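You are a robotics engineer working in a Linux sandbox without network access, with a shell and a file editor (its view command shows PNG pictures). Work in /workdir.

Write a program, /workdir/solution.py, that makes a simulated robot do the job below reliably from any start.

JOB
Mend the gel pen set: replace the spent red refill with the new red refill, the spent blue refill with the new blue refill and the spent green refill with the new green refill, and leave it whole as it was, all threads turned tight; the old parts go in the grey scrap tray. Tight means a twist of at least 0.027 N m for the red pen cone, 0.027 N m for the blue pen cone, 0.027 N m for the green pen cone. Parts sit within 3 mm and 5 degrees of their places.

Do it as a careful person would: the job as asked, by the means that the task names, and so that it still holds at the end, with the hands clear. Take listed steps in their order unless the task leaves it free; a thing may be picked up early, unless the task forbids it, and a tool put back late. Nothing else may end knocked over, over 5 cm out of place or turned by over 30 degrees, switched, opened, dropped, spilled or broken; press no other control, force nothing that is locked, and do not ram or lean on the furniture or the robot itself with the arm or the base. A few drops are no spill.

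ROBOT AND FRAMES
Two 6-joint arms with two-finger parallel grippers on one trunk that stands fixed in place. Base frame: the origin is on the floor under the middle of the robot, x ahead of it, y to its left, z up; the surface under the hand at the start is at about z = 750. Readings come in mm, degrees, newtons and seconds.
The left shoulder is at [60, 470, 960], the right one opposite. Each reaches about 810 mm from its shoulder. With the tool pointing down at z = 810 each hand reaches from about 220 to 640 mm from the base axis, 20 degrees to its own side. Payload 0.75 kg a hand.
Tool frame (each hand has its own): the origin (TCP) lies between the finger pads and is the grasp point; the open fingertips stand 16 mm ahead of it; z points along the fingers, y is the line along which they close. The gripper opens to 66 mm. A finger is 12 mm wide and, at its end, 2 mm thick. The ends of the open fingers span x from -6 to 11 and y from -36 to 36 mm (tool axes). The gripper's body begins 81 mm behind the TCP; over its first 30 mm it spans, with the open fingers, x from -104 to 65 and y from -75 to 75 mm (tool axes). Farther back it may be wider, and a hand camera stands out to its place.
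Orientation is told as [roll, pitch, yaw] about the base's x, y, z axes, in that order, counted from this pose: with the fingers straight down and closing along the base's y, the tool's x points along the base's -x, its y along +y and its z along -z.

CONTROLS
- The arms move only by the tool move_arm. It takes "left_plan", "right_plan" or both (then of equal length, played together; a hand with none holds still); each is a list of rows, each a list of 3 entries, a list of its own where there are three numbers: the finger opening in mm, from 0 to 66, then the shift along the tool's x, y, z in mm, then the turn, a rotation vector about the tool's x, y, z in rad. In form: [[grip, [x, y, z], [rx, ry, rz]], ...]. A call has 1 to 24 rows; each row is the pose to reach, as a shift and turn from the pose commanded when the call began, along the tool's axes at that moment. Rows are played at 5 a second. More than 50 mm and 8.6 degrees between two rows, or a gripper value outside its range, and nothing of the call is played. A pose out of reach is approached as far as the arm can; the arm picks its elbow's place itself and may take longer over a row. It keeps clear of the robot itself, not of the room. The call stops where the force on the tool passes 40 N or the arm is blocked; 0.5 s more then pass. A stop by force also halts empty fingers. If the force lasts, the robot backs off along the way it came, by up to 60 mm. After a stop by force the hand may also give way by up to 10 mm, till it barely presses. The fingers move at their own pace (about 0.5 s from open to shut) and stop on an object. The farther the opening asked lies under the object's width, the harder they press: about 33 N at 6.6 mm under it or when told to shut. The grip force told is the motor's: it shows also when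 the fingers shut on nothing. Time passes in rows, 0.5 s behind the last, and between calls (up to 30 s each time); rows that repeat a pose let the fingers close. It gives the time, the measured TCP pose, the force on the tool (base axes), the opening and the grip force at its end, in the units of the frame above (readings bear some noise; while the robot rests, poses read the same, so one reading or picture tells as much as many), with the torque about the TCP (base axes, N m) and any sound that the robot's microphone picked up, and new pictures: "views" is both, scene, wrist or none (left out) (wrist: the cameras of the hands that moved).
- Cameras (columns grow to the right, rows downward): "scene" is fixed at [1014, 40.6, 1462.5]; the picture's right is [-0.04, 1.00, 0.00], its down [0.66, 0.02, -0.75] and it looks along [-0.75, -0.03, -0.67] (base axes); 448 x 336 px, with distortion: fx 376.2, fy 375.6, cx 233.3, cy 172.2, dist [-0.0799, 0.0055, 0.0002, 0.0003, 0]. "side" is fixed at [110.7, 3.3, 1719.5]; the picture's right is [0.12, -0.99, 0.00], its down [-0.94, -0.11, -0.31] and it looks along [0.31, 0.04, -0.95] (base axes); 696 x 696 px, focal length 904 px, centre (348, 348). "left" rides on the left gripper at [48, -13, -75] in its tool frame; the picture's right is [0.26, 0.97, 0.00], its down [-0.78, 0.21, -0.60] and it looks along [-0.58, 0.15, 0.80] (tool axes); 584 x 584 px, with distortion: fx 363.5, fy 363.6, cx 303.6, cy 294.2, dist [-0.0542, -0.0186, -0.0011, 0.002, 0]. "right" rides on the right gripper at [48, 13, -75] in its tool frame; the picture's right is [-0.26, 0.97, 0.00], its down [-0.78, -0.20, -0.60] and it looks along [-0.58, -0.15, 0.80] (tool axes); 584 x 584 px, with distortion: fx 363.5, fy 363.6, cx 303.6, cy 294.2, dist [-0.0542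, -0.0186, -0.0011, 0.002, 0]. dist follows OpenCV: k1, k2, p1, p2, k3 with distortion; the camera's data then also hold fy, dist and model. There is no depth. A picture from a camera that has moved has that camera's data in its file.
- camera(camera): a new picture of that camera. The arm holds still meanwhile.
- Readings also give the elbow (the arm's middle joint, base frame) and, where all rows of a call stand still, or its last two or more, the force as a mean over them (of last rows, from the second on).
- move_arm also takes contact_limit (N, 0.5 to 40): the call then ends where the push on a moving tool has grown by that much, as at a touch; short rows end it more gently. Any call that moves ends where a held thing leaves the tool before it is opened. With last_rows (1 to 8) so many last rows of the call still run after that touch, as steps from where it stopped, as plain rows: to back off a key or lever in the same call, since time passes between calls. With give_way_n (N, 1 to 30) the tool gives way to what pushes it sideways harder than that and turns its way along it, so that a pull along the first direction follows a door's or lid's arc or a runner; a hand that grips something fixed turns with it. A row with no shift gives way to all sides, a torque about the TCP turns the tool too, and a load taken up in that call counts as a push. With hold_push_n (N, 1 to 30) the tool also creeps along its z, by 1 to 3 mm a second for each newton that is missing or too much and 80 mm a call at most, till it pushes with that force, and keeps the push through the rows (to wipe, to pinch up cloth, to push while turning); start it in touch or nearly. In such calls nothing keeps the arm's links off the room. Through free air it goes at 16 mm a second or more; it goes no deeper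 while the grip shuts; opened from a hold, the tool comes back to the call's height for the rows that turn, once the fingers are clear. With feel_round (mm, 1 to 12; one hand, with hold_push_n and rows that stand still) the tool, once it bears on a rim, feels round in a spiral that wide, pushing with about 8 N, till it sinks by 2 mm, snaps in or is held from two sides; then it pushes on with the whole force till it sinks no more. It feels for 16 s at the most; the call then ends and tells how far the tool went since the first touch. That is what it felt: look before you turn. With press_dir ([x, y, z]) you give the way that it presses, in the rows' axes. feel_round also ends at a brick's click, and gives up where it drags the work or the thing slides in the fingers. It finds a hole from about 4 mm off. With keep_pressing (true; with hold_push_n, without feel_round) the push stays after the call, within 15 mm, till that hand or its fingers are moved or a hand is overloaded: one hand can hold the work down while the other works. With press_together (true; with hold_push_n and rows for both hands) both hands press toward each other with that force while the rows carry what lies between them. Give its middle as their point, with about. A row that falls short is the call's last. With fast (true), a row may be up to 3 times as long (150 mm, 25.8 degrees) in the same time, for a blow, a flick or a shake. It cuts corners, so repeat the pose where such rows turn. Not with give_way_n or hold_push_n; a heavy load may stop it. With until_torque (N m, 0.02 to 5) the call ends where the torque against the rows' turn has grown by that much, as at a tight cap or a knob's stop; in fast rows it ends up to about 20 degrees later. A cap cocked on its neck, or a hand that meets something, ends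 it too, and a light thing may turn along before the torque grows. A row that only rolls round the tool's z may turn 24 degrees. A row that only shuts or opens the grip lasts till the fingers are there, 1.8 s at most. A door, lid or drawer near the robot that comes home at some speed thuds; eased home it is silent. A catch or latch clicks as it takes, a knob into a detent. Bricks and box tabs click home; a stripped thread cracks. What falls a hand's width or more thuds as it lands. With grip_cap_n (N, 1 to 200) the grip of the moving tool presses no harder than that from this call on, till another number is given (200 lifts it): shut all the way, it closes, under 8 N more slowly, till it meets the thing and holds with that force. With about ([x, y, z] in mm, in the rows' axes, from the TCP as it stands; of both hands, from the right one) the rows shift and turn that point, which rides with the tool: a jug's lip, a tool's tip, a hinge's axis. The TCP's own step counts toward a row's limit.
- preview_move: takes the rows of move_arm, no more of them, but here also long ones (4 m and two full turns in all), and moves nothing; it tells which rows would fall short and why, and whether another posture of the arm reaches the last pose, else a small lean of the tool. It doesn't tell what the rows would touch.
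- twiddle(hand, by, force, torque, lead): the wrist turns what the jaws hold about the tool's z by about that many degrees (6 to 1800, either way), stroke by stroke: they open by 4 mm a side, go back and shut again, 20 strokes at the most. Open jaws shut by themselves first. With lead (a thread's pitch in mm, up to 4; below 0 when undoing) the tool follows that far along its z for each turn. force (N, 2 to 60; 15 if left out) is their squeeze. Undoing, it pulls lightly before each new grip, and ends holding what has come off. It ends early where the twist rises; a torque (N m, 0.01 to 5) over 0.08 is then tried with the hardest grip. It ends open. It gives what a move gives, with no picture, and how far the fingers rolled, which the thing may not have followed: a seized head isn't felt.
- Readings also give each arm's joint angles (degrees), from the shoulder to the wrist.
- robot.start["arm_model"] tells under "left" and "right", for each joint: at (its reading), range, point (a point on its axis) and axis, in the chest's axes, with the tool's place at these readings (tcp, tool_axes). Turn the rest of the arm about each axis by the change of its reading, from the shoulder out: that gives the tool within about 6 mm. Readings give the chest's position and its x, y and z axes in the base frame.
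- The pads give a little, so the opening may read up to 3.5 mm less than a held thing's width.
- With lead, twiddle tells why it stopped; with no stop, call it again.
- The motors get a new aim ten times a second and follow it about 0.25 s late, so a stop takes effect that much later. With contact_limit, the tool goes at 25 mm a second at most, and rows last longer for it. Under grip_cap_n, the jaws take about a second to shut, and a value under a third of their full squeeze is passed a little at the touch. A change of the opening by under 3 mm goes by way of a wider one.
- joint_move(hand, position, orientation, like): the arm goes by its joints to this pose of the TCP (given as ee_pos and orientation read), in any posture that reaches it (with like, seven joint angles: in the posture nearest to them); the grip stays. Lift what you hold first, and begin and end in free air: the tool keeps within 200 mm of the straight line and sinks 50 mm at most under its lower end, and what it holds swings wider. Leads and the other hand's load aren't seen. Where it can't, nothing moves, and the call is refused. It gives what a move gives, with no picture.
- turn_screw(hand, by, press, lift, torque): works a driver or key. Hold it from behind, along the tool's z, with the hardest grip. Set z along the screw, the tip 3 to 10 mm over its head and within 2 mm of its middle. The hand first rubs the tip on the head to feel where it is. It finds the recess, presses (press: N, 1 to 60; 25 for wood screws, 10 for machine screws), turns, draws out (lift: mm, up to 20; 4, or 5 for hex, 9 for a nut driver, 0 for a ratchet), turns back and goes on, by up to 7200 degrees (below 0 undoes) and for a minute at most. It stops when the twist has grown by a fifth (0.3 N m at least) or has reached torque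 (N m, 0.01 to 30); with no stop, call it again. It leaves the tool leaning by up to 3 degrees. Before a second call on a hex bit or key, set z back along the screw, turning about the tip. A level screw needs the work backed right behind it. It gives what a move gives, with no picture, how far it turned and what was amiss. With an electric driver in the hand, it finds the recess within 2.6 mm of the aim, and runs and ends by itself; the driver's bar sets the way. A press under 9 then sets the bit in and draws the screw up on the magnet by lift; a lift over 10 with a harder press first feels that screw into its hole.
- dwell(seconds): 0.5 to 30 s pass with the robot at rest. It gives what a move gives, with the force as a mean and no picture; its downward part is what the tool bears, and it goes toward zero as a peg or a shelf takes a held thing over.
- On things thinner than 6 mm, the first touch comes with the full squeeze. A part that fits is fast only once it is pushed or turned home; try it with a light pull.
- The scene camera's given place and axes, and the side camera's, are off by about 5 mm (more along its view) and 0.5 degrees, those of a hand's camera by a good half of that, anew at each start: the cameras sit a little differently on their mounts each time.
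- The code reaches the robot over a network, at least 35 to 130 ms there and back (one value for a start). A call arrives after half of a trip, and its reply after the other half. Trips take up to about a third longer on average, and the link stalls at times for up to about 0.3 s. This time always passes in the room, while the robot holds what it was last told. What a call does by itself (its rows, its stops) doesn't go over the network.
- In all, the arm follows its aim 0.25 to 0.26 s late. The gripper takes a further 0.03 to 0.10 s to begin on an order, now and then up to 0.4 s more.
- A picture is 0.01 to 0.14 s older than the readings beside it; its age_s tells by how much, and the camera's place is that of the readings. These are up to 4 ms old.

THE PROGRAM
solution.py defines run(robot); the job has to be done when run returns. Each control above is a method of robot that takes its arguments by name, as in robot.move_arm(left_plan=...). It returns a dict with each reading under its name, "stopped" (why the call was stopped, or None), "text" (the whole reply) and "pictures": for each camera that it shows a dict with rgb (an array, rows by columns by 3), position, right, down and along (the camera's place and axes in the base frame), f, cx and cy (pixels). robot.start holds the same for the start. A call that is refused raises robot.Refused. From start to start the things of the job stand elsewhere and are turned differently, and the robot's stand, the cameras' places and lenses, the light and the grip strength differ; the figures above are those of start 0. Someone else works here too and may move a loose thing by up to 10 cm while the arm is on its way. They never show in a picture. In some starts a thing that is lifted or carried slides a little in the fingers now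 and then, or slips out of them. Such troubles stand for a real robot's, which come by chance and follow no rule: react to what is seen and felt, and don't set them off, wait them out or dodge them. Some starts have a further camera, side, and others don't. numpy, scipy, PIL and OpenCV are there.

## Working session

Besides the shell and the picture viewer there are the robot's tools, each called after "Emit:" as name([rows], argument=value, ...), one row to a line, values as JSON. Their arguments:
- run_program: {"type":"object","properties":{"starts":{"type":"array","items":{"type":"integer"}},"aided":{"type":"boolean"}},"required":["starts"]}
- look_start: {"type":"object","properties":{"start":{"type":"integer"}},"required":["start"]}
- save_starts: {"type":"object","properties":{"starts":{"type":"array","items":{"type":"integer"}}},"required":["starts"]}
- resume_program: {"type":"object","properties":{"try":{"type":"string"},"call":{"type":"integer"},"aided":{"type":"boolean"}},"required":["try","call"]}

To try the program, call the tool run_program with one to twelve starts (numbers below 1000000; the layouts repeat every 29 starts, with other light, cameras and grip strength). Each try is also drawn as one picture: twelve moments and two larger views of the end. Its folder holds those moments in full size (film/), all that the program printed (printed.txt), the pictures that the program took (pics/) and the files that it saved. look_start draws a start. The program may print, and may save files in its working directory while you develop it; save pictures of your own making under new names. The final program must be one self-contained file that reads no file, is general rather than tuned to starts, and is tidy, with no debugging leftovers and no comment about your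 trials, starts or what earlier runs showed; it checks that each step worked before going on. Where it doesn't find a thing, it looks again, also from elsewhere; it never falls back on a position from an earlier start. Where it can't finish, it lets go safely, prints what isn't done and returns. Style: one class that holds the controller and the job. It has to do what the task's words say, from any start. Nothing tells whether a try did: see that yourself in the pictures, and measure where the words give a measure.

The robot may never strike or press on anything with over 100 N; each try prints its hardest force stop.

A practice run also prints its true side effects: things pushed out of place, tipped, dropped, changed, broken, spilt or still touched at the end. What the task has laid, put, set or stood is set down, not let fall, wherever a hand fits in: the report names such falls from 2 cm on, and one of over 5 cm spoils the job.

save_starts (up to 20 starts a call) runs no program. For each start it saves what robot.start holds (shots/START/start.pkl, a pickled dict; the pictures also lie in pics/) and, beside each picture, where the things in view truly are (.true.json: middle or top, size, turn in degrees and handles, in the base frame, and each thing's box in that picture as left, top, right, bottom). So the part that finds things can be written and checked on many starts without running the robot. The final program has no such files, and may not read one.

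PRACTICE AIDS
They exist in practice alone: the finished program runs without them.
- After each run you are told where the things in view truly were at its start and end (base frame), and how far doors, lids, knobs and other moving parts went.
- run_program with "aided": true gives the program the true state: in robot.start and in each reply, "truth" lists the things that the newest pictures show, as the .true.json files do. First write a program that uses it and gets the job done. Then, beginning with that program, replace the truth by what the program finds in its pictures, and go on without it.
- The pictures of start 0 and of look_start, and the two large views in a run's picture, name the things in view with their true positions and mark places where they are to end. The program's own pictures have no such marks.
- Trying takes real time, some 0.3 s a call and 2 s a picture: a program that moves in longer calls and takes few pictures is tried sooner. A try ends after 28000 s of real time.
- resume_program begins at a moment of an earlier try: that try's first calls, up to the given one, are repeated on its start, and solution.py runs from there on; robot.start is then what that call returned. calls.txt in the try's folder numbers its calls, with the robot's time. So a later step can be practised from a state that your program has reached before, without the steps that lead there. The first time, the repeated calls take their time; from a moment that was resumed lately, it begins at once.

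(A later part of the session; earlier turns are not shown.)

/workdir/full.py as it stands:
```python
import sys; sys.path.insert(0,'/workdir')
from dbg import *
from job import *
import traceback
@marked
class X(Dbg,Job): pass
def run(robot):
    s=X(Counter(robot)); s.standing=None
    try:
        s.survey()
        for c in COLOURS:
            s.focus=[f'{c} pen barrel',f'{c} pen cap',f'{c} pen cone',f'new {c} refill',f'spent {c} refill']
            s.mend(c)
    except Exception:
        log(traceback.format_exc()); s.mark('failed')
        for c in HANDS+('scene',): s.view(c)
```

```bash
cd /workdir && ls && wc -l core.py job.py dbg.py full.py && cat core.py
```

```text
__pycache__
core.py
crop.py
dbg.py
dev.py
errs.py
find.py
fing.py
fr.py
full.py
geo.py
held.pkl
job.py
kin.py
last.sh
lg.sh
m.png
m2.png
m_scene.png
m_side.png
mont.py
o_l.png
o_r.png
old
pics
plot.py
q.py
rect.py
reg.py
reg2.py
runs
shots
solution.py
start0
t.py
tab.py
u.py
vis.py
why.sh
yaws.py
  624 core.py
  455 job.py
   68 dbg.py
   16 full.py
 1163 total
import cv2
import numpy as np
from scipy.spatial import ConvexHull
from scipy.spatial.transform import Rotation

COLOURS = ("red", "blue", "green")
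CHANNEL = {"red": 0, "green": 1, "blue": 2}
VIVID = {"red": 0.35, "green": 0.22, "blue": 0.3}
HANDS = ("left", "right")
EX, EY, EZ = np.eye(3)
DOWN = np.diag([-1.0, 1.0, -1.0])
SHOULDER = {"left": np.array([60.0, 470.0, 960.0]), "right": np.array([60.0, -470.0, 960.0])}
UPPER_ARM, FOREARM, WRIST = np.array([59.55, 0.0, 300.0]), 300.0, 199.7
LAG_UP = np.radians([0.18, 0.55, 0.42, 0.12, 0.2, 0.25])
LAG_DOWN = np.radians([-0.12, -1.0, -0.3, -0.15, -0.2, -0.15])
DRIFT = np.radians([0.1, 0.1, 0.12, 0.3, 0.3, 0.3])
READING_SIGN = {"left": np.array([-1, 1, 1, -1, 1, -1]), "right": np.ones(6)}
FINGER = ConvexHull([[x, y, z] for z, xs, ys in ((16.5, (-1.5, 9), (0, 2.5)), (1.8, (-6.3, 12.5), (1.2, 9.5)), (-14, (-12, 15), (2.6, 17)),
                                               (-62, (-22, 20), (7, 40))) for x in xs for y in ys]).equations

BOARD, STAND = 759.0, 804.0
HOLE = {"red": 70.0, "blue": 0.0, "green": -70.0}
LENGTH = {"barrel": 121.0, "cap": 37.0, "cone": 19.4, "refill": 128.0, "spent": 128.0}
WIDTH = {"barrel": (5.5, 11.5), "cap": (10.0, 13.0), "cone": (7.0, 10.2), "refill": (2.0, 5.5), "spent": (1.0, 5.5)}
CELL = 2.0
GRID = np.stack(np.meshgrid(np.arange(200, 580, CELL), np.arange(-480, 480, CELL), indexing="ij"), -1)
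# For the search: blur, heights over the board that show the colour, and heights that do not.
PROFILE = {"pen": (4.0, (45, 45, 94, 104, 114, 130, 152), (70, 178)), "refill": (2.0, (46, 58, 70, 82, 94, 108), (25, 135)),
           "cap": (2.5, (32, 36), (20, 50)), "cone": (2.0, (3, 9, 15), (-12, 30))}


def turn(vector):
    return Rotation.from_rotvec(vector).as_matrix()


def turn_of(matrix):
    return Rotation.from_matrix(matrix).as_rotvec()


def unit(v):
    return v / np.linalg.norm(v)


def skew(v):
    return np.array([[0, -v[2], v[1]], [v[2], 0, -v[0]], [-v[1], v[0], 0.0]])


def tool_axes(azimuth, tilt=0.0, roll=0.0):
    """Tool axes leaning by tilt from straight down toward azimuth, then rolled about the tool (degrees)."""
    return turn(EZ * np.radians(azimuth)) @ turn(-EY * np.radians(tilt)) @ DOWN @ turn(EZ * np.radians(roll))


def forward(hand, q):
    """Tool axes, tool place, and the joints' twists (velocity at the origin, spin) for joint angles q."""
    R, p, twists = np.eye(3), SHOULDER[hand], []
    for angle, axis, link in zip(q, (EZ, EY, EY, EZ, EY, EZ), (0 * EZ, UPPER_ARM, FOREARM * EZ, 0 * EZ, 0 * EZ, WRIST * EZ)):
        w = R @ axis
        twists.append(np.r_[skew(p) @ w, w])
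        k = skew(axis)
        R = R @ (np.eye(3) + np.sin(angle) * k + (1 - np.cos(angle)) * k @ k)
        p = p + R @ link
    return R, p, np.array(twists).T


def inverse(hand, R, p, near):
    """Joint angles nearest to near for a tool pose; the arm is stretched toward a pose that is too far."""
    w = p - R[:, 2] * WRIST - SHOULDER[hand]
    upper, offset = np.linalg.norm(UPPER_ARM), np.arctan2(UPPER_ARM[0], UPPER_ARM[2])
    bend = np.arccos(np.clip((w @ w - upper ** 2 - FOREARM ** 2) / (2 * upper * FOREARM), -1, 1))
    lean = np.arctan2(np.hypot(w[0], w[1]), w[2]) - np.arctan2(FOREARM * np.sin(bend), upper + FOREARM * np.cos(bend))
    arm = [np.arctan2(w[1], w[0]), lean - offset, bend + offset]
    M = (turn(EZ * arm[0]) @ turn(EY * (lean + bend))).T @ R
    options = []
    for s in (1, -1):
        q = np.r_[arm, np.arctan2(s * M[1, 2], s * M[0, 2]), s * np.arccos(np.clip(M[2, 2], -1, 1)), np.arctan2(s * M[2, 1], -s * M[2, 0])]
        options.append(near + (q - near + np.pi) % (2 * np.pi) - np.pi)
    return min(options, key=lambda q: np.abs(q - near).sum())


def posture(hand, R, p):
    """Joint angles for a tool pose with the wrist bent the usual way."""
    q = inverse(hand, R, p, np.zeros(6))
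    q = q if q[4] > 0 else q * [1, 1, 1, 1, -1, 1] + [0, 0, 0, np.pi, 0, np.pi]
    return (q + np.pi) % (2 * np.pi) - np.pi


def azimuth_of(v):
    return np.degrees(np.arctan2(v[1], v[0]))


def tint(rgb, colour):
    """How purely pixels show a colour; the orange of wood does not count as red."""
    k = CHANNEL[colour]
    excess = rgb[..., k] - np.maximum(rgb[..., (k + 1) % 3], rgb[..., (k + 2) % 3])
    if colour == "red":
        excess = np.maximum(excess - np.maximum(rgb[..., 1] - rgb[..., 2], 0), np.minimum(excess, 0))
    return np.maximum(excess, 0) / (rgb.max(-1) + 8.0)


def pixels(view, X):
    z = np.maximum(X[:, 2], 1e-3)
    x, y = X[:, 0] / z, X[:, 1] / z
    k1, k2, p1, p2, k3 = view["dist"]
    r2 = np.minimum(x * x + y * y, 2.0)
    k = 1 + k1 * r2 + k2 * r2 ** 2 + k3 * r2 ** 3
    return np.c_[x * k + 2 * p1 * x * y + p2 * (r2 + 2 * x * x), y * k + p1 * (r2 + 2 * y * y) + 2 * p2 * x * y] * view["f"] + view["c"]


def rays(view, u):
    K = np.array([[view["f"][0], 0, view["c"][0]], [0, view["f"][1], view["c"][1]], [0, 0, 1]])
    n = cv2.undistortPointsIter(np.array(u, float).reshape(-1, 1, 2), K, view["dist"], None, None, (3, 30, 1e-7)).reshape(-1, 2)
    return np.c_[n, np.ones(len(n))]


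def sample(image, u):
    return cv2.remap(image, u[..., 0].astype(np.float32), u[..., 1].astype(np.float32), cv2.INTER_LINEAR, borderMode=cv2.BORDER_REPLICATE)


def sides(eye, z0, r0, z1, r1, n):
    """Outline samples (point, tangent, outward) on both sides of a cone frustum about z, as seen from eye."""
    slope = (r1 - r0) / (z1 - z0)
    c = (r0 + slope * (eye[2] - z0)) / max(np.hypot(eye[0], eye[1]), 1e-6)
    if abs(c) > 0.9:
        return np.zeros((0, 9))
    k, rows = (np.arange(n) + 0.5) / n, []
    for a in np.arctan2(eye[1], eye[0]) + np.arccos(c) * np.array([1, -1]):
        e = np.array([np.cos(a), np.sin(a), 0])
        rows.append(np.c_[np.outer(r0 + (r1 - r0) * k, e) + np.outer(z0 + (z1 - z0) * k, EZ), np.tile(e * slope + EZ, (n, 1)), np.tile(e, (n, 1))])
    return np.vstack(rows)


def rim(eye, z, r, out, n, free=False):
    """Outline samples on the circle that ends a coloured stretch; out is +1 at its top, -1 at its foot, 0 for a flat ring."""
    half, k = np.arccos(min(r / max(np.hypot(eye[0], eye[1]), 1e-6), 1.0)), np.linspace(-1, 1, n)
    if out == 0:
        a = k * np.pi * (1 - 1 / n)
    elif free and (eye[2] - z) * out > 0:
        a = np.pi + k * (np.pi - half) * 0.8
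    else:
        a = k * half * 0.7
    a = a + np.arctan2(eye[1], eye[0])
    e = np.c_[np.cos(a), np.sin(a), 0 * a]
    return np.c_[e * r + z * EZ, -e[:, 1], e[:, 0], 0 * a, e if out == 0 else np.tile(out * EZ, (n, 1))]


def finger_outline(opening):
    rows = []
    for side in (1, -1):
        mirror, base = np.array([1.0, side, 1.0]), EY * opening / 2
        for a, b, out, n in (([6.8, 0, 15.9], [1.0, 0, 15.9], -EY, 8), ([-1.9, 0.3, 13.0], [-11.4, 2.85, -14.0], -EY, 14),
                             ([9.3, 3.75, 13.7], [11.7, 8.8, 1.8], EX + 0.3 * EZ, 12)):
            a, b = (a + base) * mirror, (b + base) * mirror
            rows.append(np.c_[np.linspace(a, b, n), np.tile(unit(b - a), (n, 1)), np.tile(out * mirror, (n, 1))])
    return np.vstack(rows)


def find_edges(view, u, normal, colour, reach):
    """Offsets along the normals (pixels) of the nearest edges that lead out of a colour (None: out of black)."""
    span = int(np.ceil(reach.max()))
    s = np.arange(-span - 3, span + 8.01, 0.5)
    line, along = u[:, None] + s[None, :, None] * normal[:, None], np.c_[-normal[:, 1], normal[:, 0]][:, None]
    rgb = sum(sample(view["rgb"], line + k * along) for k in (-1, 0, 1)) / 3
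    level = -np.log(rgb.max(-1) + 15) / 2 if colour is None else tint(rgb, colour)
    step = level[:, 4:-18] - level[:, 8:-14]
    if colour:
        step = step * (level[:, 2:-20] > VIVID[colour])
    away = np.abs(s[6:-16]) / reach[:, None]
    step = step * (away <= 1)
    k, i = (step * (1 - 0.4 * away)).argmax(1), np.arange(len(u))
    strong = step[i, k] > 0.12
    if colour:
        beyond = level[i[:, None], k[:, None] + np.arange(9, 19)] - level[i, k + 22][:, None]
        sheen = np.cumprod(beyond > 0.13, 1).sum(1) * (rgb[i, k + 9].max(1) > 1.1 * rgb[i, k + 2].max(1))
        k = k + np.where(sheen > 0, np.minimum(sheen + 2, 10), 0)
    window = rgb[i[:, None], k[:, None] + np.arange(13)]
    inside, outside = window[:, :2].mean(1), window[:, -2:].mean(1)
    if colour is None:
        window, telling = window - inside[:, None], outside - inside
    else:
        inside = inside / np.linalg.norm(inside, axis=1)[:, None].clip(1e-6)
        telling = outside - inside * (inside * outside).sum(1)[:, None]
    contrast = (telling ** 2).sum(1)
    share = np.clip((window * telling[:, None]).sum(2) / contrast[:, None].clip(1e-6), 0, 1)
    offset = s[k + 6] + 3 - 0.5 * (share[:, 1:-1].sum(1) + 0.5 * (share[:, 0] + share[:, -1]))
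    if colour:
        offset = np.where(sheen > 0, s[k + 6] + 0.25, offset)
    return offset, strong & ((contrast > 12 ** 2) | (colour is not None and sheen > 0))


def blur(image, mm):
    return cv2.GaussianBlur(image, (0, 0), mm / CELL)


def shifted(image, offset):
    return cv2.warpAffine(image, np.float32([[1, 0, -offset[1] / CELL], [0, 1, -offset[0] / CELL]]), image.shape[::-1])


def peak(score):
    at = np.unravel_index(score.argmax(), score.shape)
    return score[at], GRID[at]


class Trouble(Exception):
    """A step did not work."""


class Core:
    def __init__(self, robot):
        self.robot = robot
        self.nodes, self.cov = {}, np.zeros((0, 0))
        self.arm = {}
        for h in HANDS:
            self.arm[h] = dict(q=np.zeros(6), grip=66.0, up=LAG_UP.copy(), down=LAG_DOWN.copy(), drag=[])
            self.add(h, None, None, None, np.radians([1.2, 0.5, 0.6, 3.0, 1.2, 3.0]))
        self.read(robot.start)
        for h in HANDS:
            self.arm[h]["aim"] = self.arm[h]["q"].copy()
            for axis, value in zip(np.eye(3), self.pose(h)[1]):
                self.assume(h, 0 * EZ, axis, value, 4.0)
        for name, picture in robot.start["pictures"].items():
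            U, _, Vt = np.linalg.svd(np.array([picture["right"], picture["down"], picture["along"]], float).T)
            R, p = U @ Vt, np.array(picture["position"], float)
            if name in HANDS:
                Rh, ph = self.pose(name)
                self.add(name + " camera", name, Rh.T @ R, Rh.T @ (p - ph), self.spread(3.0, 0.3))
            else:
                self.add(name + " camera", None, R, p, self.spread(6.0, 0.5))

    # estimate
    @staticmethod
    def spread(mm, degrees):
        return np.r_[np.broadcast_to(mm, 3), np.radians(np.broadcast_to(degrees, 3))]

    def add(self, name, parent, R, p, sigma):
        if name not in self.nodes:
            n = len(self.cov)
            self.nodes[name] = dict(at=slice(n, n + 6), dq=np.zeros(6))
            self.cov = np.pad(self.cov, (0, 6))
        node = self.nodes[name]
        node.update(parent=parent, R=R, p=p)
        self.cov[node["at"], :] = self.cov[:, node["at"]] = 0
        self.loosen(name, sigma)

    def loosen(self, name, sigma):
        at = self.nodes[name]["at"]
        self.cov[at, at] += np.diag(np.square(sigma))

    def attach(self, name, parent, sigma):
        R, p = self.relative(name, parent)
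        self.add(name, parent, R, p, sigma)

    def locate(self, name):
        """Axes, place and state-to-twist matrix of a node. Its errors are shifts and turns along its own axes."""
        if name is None:
            return np.eye(3), np.zeros(3), np.zeros((6, len(self.cov)))
        node = self.nodes[name]
        R, p, J = self.locate(node["parent"])
        if name in HANDS:
            R, p, J[:, node["at"]] = forward(name, self.arm[name]["q"] + node["dq"])
        else:
            R, p = R @ node["R"], p + R @ node["p"]
            J[:, node["at"]] = np.block([[R, skew(p) @ R], [0 * R, R]])
        return R, p, J

    def pose(self, name):
        return self.locate(name)[:2]

    def point(self, name, z):
        R, p = self.pose(name)
        return p + R[:, 2] * z

    def relative(self, name, frame):
        (R, p), (Rf, pf) = self.pose(name), self.pose(frame)
        return Rf.T @ R, Rf.T @ (p - pf)

    def shift_state(self, prior, x):
        for name, old in prior.items():
            node, d = self.nodes[name], x[old["at"]]
            if name in HANDS:
                node["dq"] = old["dq"] + d
            else:
                node["R"], node["p"] = old["R"] @ turn(d[3:]), old["p"] + old["R"] @ d[:3]

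    def assume(self, name, local, direction, value, sigma, frame=None):
        """Take in that a point of a node lies at value along a direction; the direction may ride with another node."""
        R, p, J = self.locate(name)
        at = p + R @ local
        row = np.r_[direction, np.cross(at, direction)] @ (J - self.locate(frame)[2])
        gain = self.cov @ row / (row @ self.cov @ row + sigma ** 2)
        self.shift_state({key: dict(node) for key, node in self.nodes.items()}, gain * (value - direction @ at))
        self.cov = self.cov - np.outer(gain, row @ self.cov)

    def sighted(self, view, name, points, places):
        """Take in that a view shows points of a node where it would show these places."""
        R, p = self.pose(view["camera"])
        for local, ray in zip(points, (places - p) @ R):
            for side in (EX, EY):
                R, p = self.pose(view["camera"])
                normal = R @ unit(np.cross(ray, side))
                self.assume(name, local, normal, normal @ p, 2.5, view["camera"])

    def may_have_slid(self, name, mm, degrees):
        """Allow for a held part's sliding and pivoting between the pads."""
        node = self.nodes[name]
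        ways = np.array([np.r_[EX * mm, 0 * EX], np.r_[EZ * mm, 0 * EX], np.r_[np.cross(EY, node["p"] - 10 * EZ), EY] * np.radians(degrees)])
        ways = np.c_[ways[:, :3] @ node["R"], ways[:, 3:] @ node["R"]]
        self.cov[node["at"], node["at"]] += ways.T @ ways

    def outline(self, name, eye):
        """(colour, samples) of the outline of a node, in its own frame, for a camera at eye."""
        if name in HANDS:
            return [(None, finger_outline(self.arm[name]["width"]))]
        if name == "stand":
            return [(c, rim(eye - y * EY, 0, 12.8, 0, 28) + np.r_[y * EY, np.zeros(6)]) for c, y in HOLE.items()]
        (colour, kind), parent = name.split(), self.nodes[name]["parent"]
        if kind == "barrel":
            rows = [sides(eye, 80.6, 5.37, 110.7, 5.37, 10), rim(eye, 80.6, 5.37, -1, 7), rim(eye, 110.7, 5.37, 1, 7)]
            if parent != "stand":
                rows += [sides(eye, 1, 4.6, 7, 4.6, 4), rim(eye, 0, 4.6, -1, 7)]
< truncated lines 366-408 >
...ack([((pixels(view, X + 0.01 * e) - u) * normal).sum(1) * 100 for e in Rc], 1)
            rows = np.c_[g, np.cross(world, g)] @ (J - Jc)
            reach = np.minimum(3 * np.sqrt(((rows @ self.cov) * rows).sum(1).clip(0)) + 3, limit)
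            out.append((rows, *find_edges(view, u, normal, colour, reach), normal, u))
        return [np.concatenate(part) for part in zip(*out)]

    def fit(self, sights):
        """Refine the estimate from (view, names) pairs; tell for each view and name how many outline samples agree.

        Each outline may also seem a little swollen and shifted in its picture."""
        prior, n = {name: dict(node) for name, node in self.nodes.items()}, len(self.cov)
        pairs = [(view, name) for view, names in sights for name in names]
        cov = np.diag(np.r_[np.zeros(n), np.tile([0.5, 0.25, 0.25], len(pairs)) ** 2])
        cov[:n, :n], x = self.cov, np.zeros(len(cov))
        for limit in (30, 20, 12, 7, 4, 3, 3):
            seen, blocks = [self.measure(view, name, limit) for view, name in pairs], []
            for k, (rows, offset, found, normal, _) in enumerate(seen):
                blocks.append(np.c_[rows, np.zeros((len(rows), 3 * len(pairs))), offset + rows @ x[:n]])
                blocks[k][:, n + 3 * k:n + 3 * k + 3] = np.c_[np.ones(len(rows)), normal]
                blocks[k] = blocks[k][found]
            rows, offsets = np.vstack(blocks)[:, :-1], np.vstack(blocks)[:, -1]
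            used = np.abs(rows).sum(0) > 0
            rows = rows[:, used]
            for scale in np.array([1, 0.5, 0.3, 0.25]) * limit:
                weight = 1 / (1 + ((offsets - rows @ x[used]) / scale) ** 2) ** 2 / max(0.7, limit / 6) ** 2
                information = (rows.T * weight) @ rows
                gain = cov[:, used] @ np.linalg.inv(np.eye(used.sum()) + information @ cov[np.ix_(used, used)])
                x = gain @ (rows.T @ (weight * offsets))
            self.shift_state(prior, x)
        cov = (cov - gain @ information @ cov[used])[:n, :n]
        self.cov = (cov + cov.T) / 2
        self.seen = [(view, name, m, x[n + 3 * k]) for k, ((view, name), m) in enumerate(zip(pairs, seen))]
        agree = {}
        for (_, name), block in zip(pairs, blocks):
            agree[name] = agree.get(name, 0) + int((np.abs(block[:, -1] - block[:, :-1] @ x) < 1.0).sum())
        return agree

    def view(self, camera, reply=None):
        picture = (reply or self.read(self.robot.camera(camera=camera)))["pictures"][camera]
        return dict(camera=camera + " camera", rgb=np.asarray(picture["rgb"], np.float32), dist=np.array(picture.get("dist", [0] * 5), float),
                    f=np.array([picture["f"], picture.get("fy", picture["f"])]), c=np.array([picture["cx"], picture["cy"]]))

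    # search
    def project(self, view, points):
        R, p = self.pose(view["camera"])
        return pixels(view, (points.reshape(-1, 3) - p) @ R).reshape(*points.shape[:-1], 2)

    def overhead(self, view, image, z, outside=0.0):
        """An image from a view, laid onto the level z over the bench."""
        u = self.project(view, np.dstack([GRID, np.full(GRID.shape[:2], z)])).astype(np.float32)
        return cv2.remap(image.astype(np.float32), u, None, cv2.INTER_LINEAR, borderValue=outside)

    def upright_score(self, view, image, kind):
        """For each place on the bench, how well an upright thing there would explain an image of its colour."""
        radius, showing, blank = PROFILE[kind]
        levels = [self.overhead(view, image, BOARD + z) for z in showing + blank]
        levels = np.maximum([blur(level, radius) - blur(level, 4 * radius) for level in levels], 0) + 0.002
        return np.mean(levels[:len(showing)] ** 0.25, 0) ** 2 - 0.3 * np.mean(levels[len(showing):] ** 0.5, 0)

    def seek_stand(self, view):
        """Score, place and turn of the likeliest row of three pens."""
        maps = {c: self.upright_score(view, tint(view["rgb"], c), "pen").clip(0) for c in COLOURS}
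        return max(((*peak(np.cbrt(np.prod([shifted(maps[c], turn(EZ * yaw)[:2, 1] * HOLE[c]) for c in COLOURS], 0))), yaw)
                    for yaw in np.radians(np.arange(-180, 180, 2))), key=lambda found: found[0])

    def seek_part(self, view, name):
        """Scores for an upright part, with the other things of its colour left out."""
        colour, kind = name.split()
        image = tint(view["rgb"], colour)
        ring = self.hole(colour) + np.outer([-1, 1], EZ)
        for ends in [ring] + [[self.point(other, 0), self.point(other, LENGTH[other.split()[1]])]
                              for other in self.nodes if other.startswith(colour) and other != name]:
            width = (32 if ends is ring else 20) * view["f"][0] / np.linalg.norm(ends - self.pose(view["camera"])[1], axis=1).min()
            cv2.line(image, *self.project(view, np.array(ends)).clip(-5000, 5000).astype(int).tolist(), 0, int(min(width, 200)) + 1)
        return self.upright_score(view, image, kind)

    def seek_tray(self, view):
        """Score, place and turn of the likeliest grey rectangle amid wood."""
        rgb = cv2.GaussianBlur(view["rgb"], (0, 0), 0.7)
        wood = self.overhead(view, (rgb[..., 0] - rgb[..., 2]) / (rgb[..., 0] + rgb[..., 2] + 10), BOARD + 12, np.nan)
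        wood, seen, found = blur(np.nan_to_num(wood), 3), np.isfinite(wood).astype(np.float32), []
        for yaw in np.radians(np.arange(-90, 90, 3)):
            axes, steps = turn(EZ * yaw)[:2, :2], []
            for k, half, other in ((0, 90, 45), (1, 45, 90)):
                for out in (axes[:, k], -axes[:, k]):
                    step = (shifted(wood, 6 * out) - shifted(wood, -6 * out)).clip(-0.15, 0.15) * shifted(seen, 12 * out) * seen
                    steps.append(np.mean([shifted(step, out * half + axes[:, 1 - k] * other * t) for t in (-0.75, -0.25, 0.25, 0.75)], 0))
            found.append((*peak(np.mean(steps, 0) + np.min(steps, 0)), yaw))
        return max(found, key=lambda f: f[0])

    # arms
    def read(self, reply):
        self.reply = reply
        for h in HANDS:
            if h + "_ee_pos" in reply:
                arm = self.arm[h]
                R = Rotation.from_euler("xyz", reply[h + "_orientation"], degrees=True).as_matrix() @ DOWN
                joints = np.radians(reply[h + "_joint angles"])[[0, 1, 3, 4, 5, 6]] * READING_SIGN[h]
                q = inverse(h, R, np.array(reply[h + "_ee_pos"], float), joints)
                self.loosen(h, DRIFT * np.sqrt(np.abs(q - arm["q"]).clip(max=1.0)))
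                arm.update(q=q, width=reply[h + "_width"], force=np.array(reply[h + "_force"]), torque=1000 * np.array(reply[h + "_ft_torque"]))
        return reply

    def play(self, hand, aims, grip=None, **options):
        """Command joint angles, a row each, with one opening for all rows or one for each."""
        arm = self.arm[hand]
        grips = np.broadcast_to(arm["grip"] if grip is None else grip, len(aims))
        for k in range(0, len(aims), 24):
            R0, p0, _ = forward(hand, arm["aim"])
            rows = []
            for arm["aim"], arm["grip"] in zip(aims[k:k + 24], grips[k:]):
                R, p, _ = forward(hand, arm["aim"])
                rows.append([float(arm["grip"]), (R0.T @ (p - p0)).tolist(), turn_of(R0.T @ R).tolist()])
            self.read(self.robot.move_arm(**{hand + "_plan": rows}, **options))
            if self.reply["stopped"]:
                arm["aim"] = arm["q"].copy()
                break
        return self.reply

    def grip(self, hand, opening, **options):
        self.play(hand, [self.arm[hand]["aim"]], opening, **options)
        return self.arm[hand]["width"]

    def slack(self, hand):
        """The lead of the command at which the joints neither rise nor creep down."""
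        return 0.57 * self.arm[hand]["up"] + 0.43 * self.arm[hand]["down"]

    def learn(self, hand, error):
        """Correct the leads by how far the joints have stayed off their goals."""
        arm = self.arm[hand]
        if self.push(hand) < 2.0:
            offset = np.clip(arm["up"] - LAG_UP + error, -0.035, 0.035)
            arm["up"], arm["down"] = LAG_UP + offset, LAG_DOWN + offset

    def follow(self, hand, path, learn=True, **options):
        """Lead the joints along a path of true angles, commanding ahead of each by its friction."""
        arm = self.arm[hand]
        aims, last, way = [], arm["q"], np.zeros(6)
        for q in np.array(path) - self.nodes[hand]["dq"]:
            going = np.abs(q - last) > np.radians(0.05)
            way, last = np.where(going, np.sign(q - last), way), np.where(going, q, last)
            aims.append(last + np.select([way > 0, way < 0], [arm["up"], arm["down"]], self.slack(hand)))
        self.play(hand, self.spaced(hand, aims), **options)
        if learn and not self.reply["stopped"]:
            if way[1] > 0:
                arm["drag"] = arm["drag"][-8:] + [self.bearing(hand)]
            self.learn(hand, 0.85 * (last - arm["q"]) * np.abs(way))

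    def spaced(self, hand, aims):
        """The aims, with rows put in where one would step too far."""
        out, last = [], self.arm[hand]["aim"]
        for q in aims:
            (R0, p0, _), (R, p, _) = forward(hand, last), forward(hand, q)
            n = int(max(np.linalg.norm(p - p0) / 44, np.degrees(np.linalg.norm(turn_of(R0.T @ R))) / 7.6)) + 1
            out += list(np.linspace(last, q, n + 1)[1:])
            last = q
        return out

    def joints(self, hand):
        return self.arm[hand]["q"] + self.nodes[hand]["dq"]

    def line(self, hand, q, R, p, step=25.0):
        """Joint angles that lead the tool from the posture q straight to a pose."""
        R0, p0, _ = forward(hand, q)
        spin, path = turn_of(R @ R0.T), [q]
        n = int(max(np.linalg.norm(p - p0) / step, np.degrees(np.linalg.norm(spin)) / 6)) + 1
        for k in np.arange(1, n + 1) / n:
            path.append(inverse(hand, turn(spin * k) @ R0, p0 + (p - p0) * k, path[-1]))
        return path[1:]

    def move(self, hand, R, *places, step=30.0, **options):
        path = [self.joints(hand)]
        for p in places:
            path += self.line(hand, path[-1], R, p, step)
        self.follow(hand, path[1:], **options)

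    def swing(self, hand, R, p, **options):
        """Change the posture by turning the wrist joints evenly while the tool point goes straight."""
        q0, goal = self.joints(hand), posture(hand, R, p)
        p0, path = forward(hand, q0)[1], []
        n = int(max(np.linalg.norm(p - p0) / 35, np.degrees(np.abs(goal - q0).max()) / 6)) + 1
        for k in np.arange(1, n + 1) / n:
            q = q0 + (goal - q0) * k
            for _ in range(4):
                _, at, twists = forward(hand, q)
                J = (twists[:3] - skew(at) @ twists[3:])[:, :3]
                q[:3] += J.T @ np.linalg.solve(J @ J.T + 400 * np.eye(3), p0 + (p - p0) * k - at)
            path.append(q)
        self.follow(hand, path, **options)

    def sinking(self, hand, local):
        """The way that a point of the tool goes, for each millimetre down, when the shoulder alone lowers it; and the angle for that."""
        R, p, twists = forward(hand, self.joints(hand))
        way = twists[:3, 1] + np.cross(twists[3:, 1], p + R @ local)
        return way / -way[2], -1 / way[2]

    def steer(self, hand, local, goal, tolerance=(0.9, 0.9, 1.5), above=0.0, tries=8):
        """Bring a point that rides with the tool to goal, or so far above that it would sink to goal, with the joints that stick least.

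        The tolerances lie along the pads, across them, and upward. Tells how many steps it took."""
        arm, tolerance = self.arm[hand], np.array(tolerance)
        way_down = self.sinking(hand, local)[0]
        goal = goal - above * way_down
        for attempt in range(tries):
            R, p, twists = forward(hand, self.joints(hand))
            at, across = p + R @ local, unit(R[:, 1] * [1, 1, 0])
            axes = np.array([np.cross(across, EZ), across, EZ])
            axes[:2, 2] = axes[:2] @ way_down * (above > 0)
            miss = axes @ (goal - at)
            if (np.abs(miss) < tolerance).all():
                return attempt
            if np.hypot(*miss[:2]) > 4 or abs(miss[2]) > tolerance[2] + 0.5:
                self.move(hand, R, p + goal - at)
                continue
            J = axes @ (twists[:3] - skew(at) @ twists[3:]) / tolerance[:, None]
            ease = np.array([0.15, 0.0, 0.2, 1.0, 1.0, 20.0 if abs(miss[1]) < 1.5 and abs(local[0]) > 15 else 1.0]) ** 2
            wanted = miss / tolerance * (np.abs(miss) > 0.7 * tolerance)
            step = 0.9 * ease * (J.T @ np.linalg.solve((J * ease) @ J.T + np.diag([300, 300, 3000]), wanted))
            if abs(miss[2]) > tolerance[2]:
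                step[1] -= 0.7 * miss[2] * self.sinking(hand, local)[1]
            way = np.sign(step) * (np.linalg.norm(J * step, axis=0) > 0.25)
            goal_q = arm["q"] + step * np.abs(way)
            self.play(hand, [goal_q + np.select([way > 0, way < 0], [arm["up"], arm["down"]], self.slack(hand))])
            self.learn(hand, 0.6 * (goal_q - arm["q"]))
        return tries

    def bearing(self, hand):
        """The upward force on the tool, as the shoulder joint feels it."""
        arm = self.arm[hand]
        _, p, twists = forward(hand, arm["q"])
        way = twists[:3, 1] + np.cross(twists[3:, 1], p)
        return (arm["force"] @ way + arm["torque"] @ twists[3:, 1]) / way[2]

    def push(self, hand):
        """How much harder the tool bears down than it does when it sinks through free air."""
        return self.bearing(hand) - np.median(self.arm[hand]["drag"] or [5.0])

    def sink(self, hand, local, depth, force):
        """Lower a point of the tool by the shoulder alone, in small steps, until it has sunk by depth or pushes with a force; tell how far it sank."""
        arm, rate = self.arm[hand], self.sinking(hand, local)[1]
        first, aim = arm["q"][1], self.relax(hand)
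        aim[1] = first + arm["up"][1]
        for _ in range(int(depth / 2 + force) + 4):
            aim = aim + 2.0 * rate * np.eye(6)[1]
            self.play(hand, [aim])
            if arm["q"][1] - first > depth * rate or self.push(hand) > force:
                break
        return (arm["q"][1] - first) / rate

    def relax(self, hand):
        """The command that keeps a free arm where it is."""
        return self.arm[hand]["q"] + self.slack(hand)

    def set_down(self, hand, R, p, force=2.5, most=24.0, until=None):
        """Lower the tool to p and on in small steps until it pushes with a force or a sound is heard; tell which."""
        self.move(hand, R, p + 3 * EZ, step=8)
        for depth in np.arange(0.0, most, 2.0):
            if until and until in str(self.reply.get("heard")):
                return until
            if self.push(hand) > force:
                return "push"
            self.move(hand, R, p - depth * EZ, step=6, learn=False)
        return None
```

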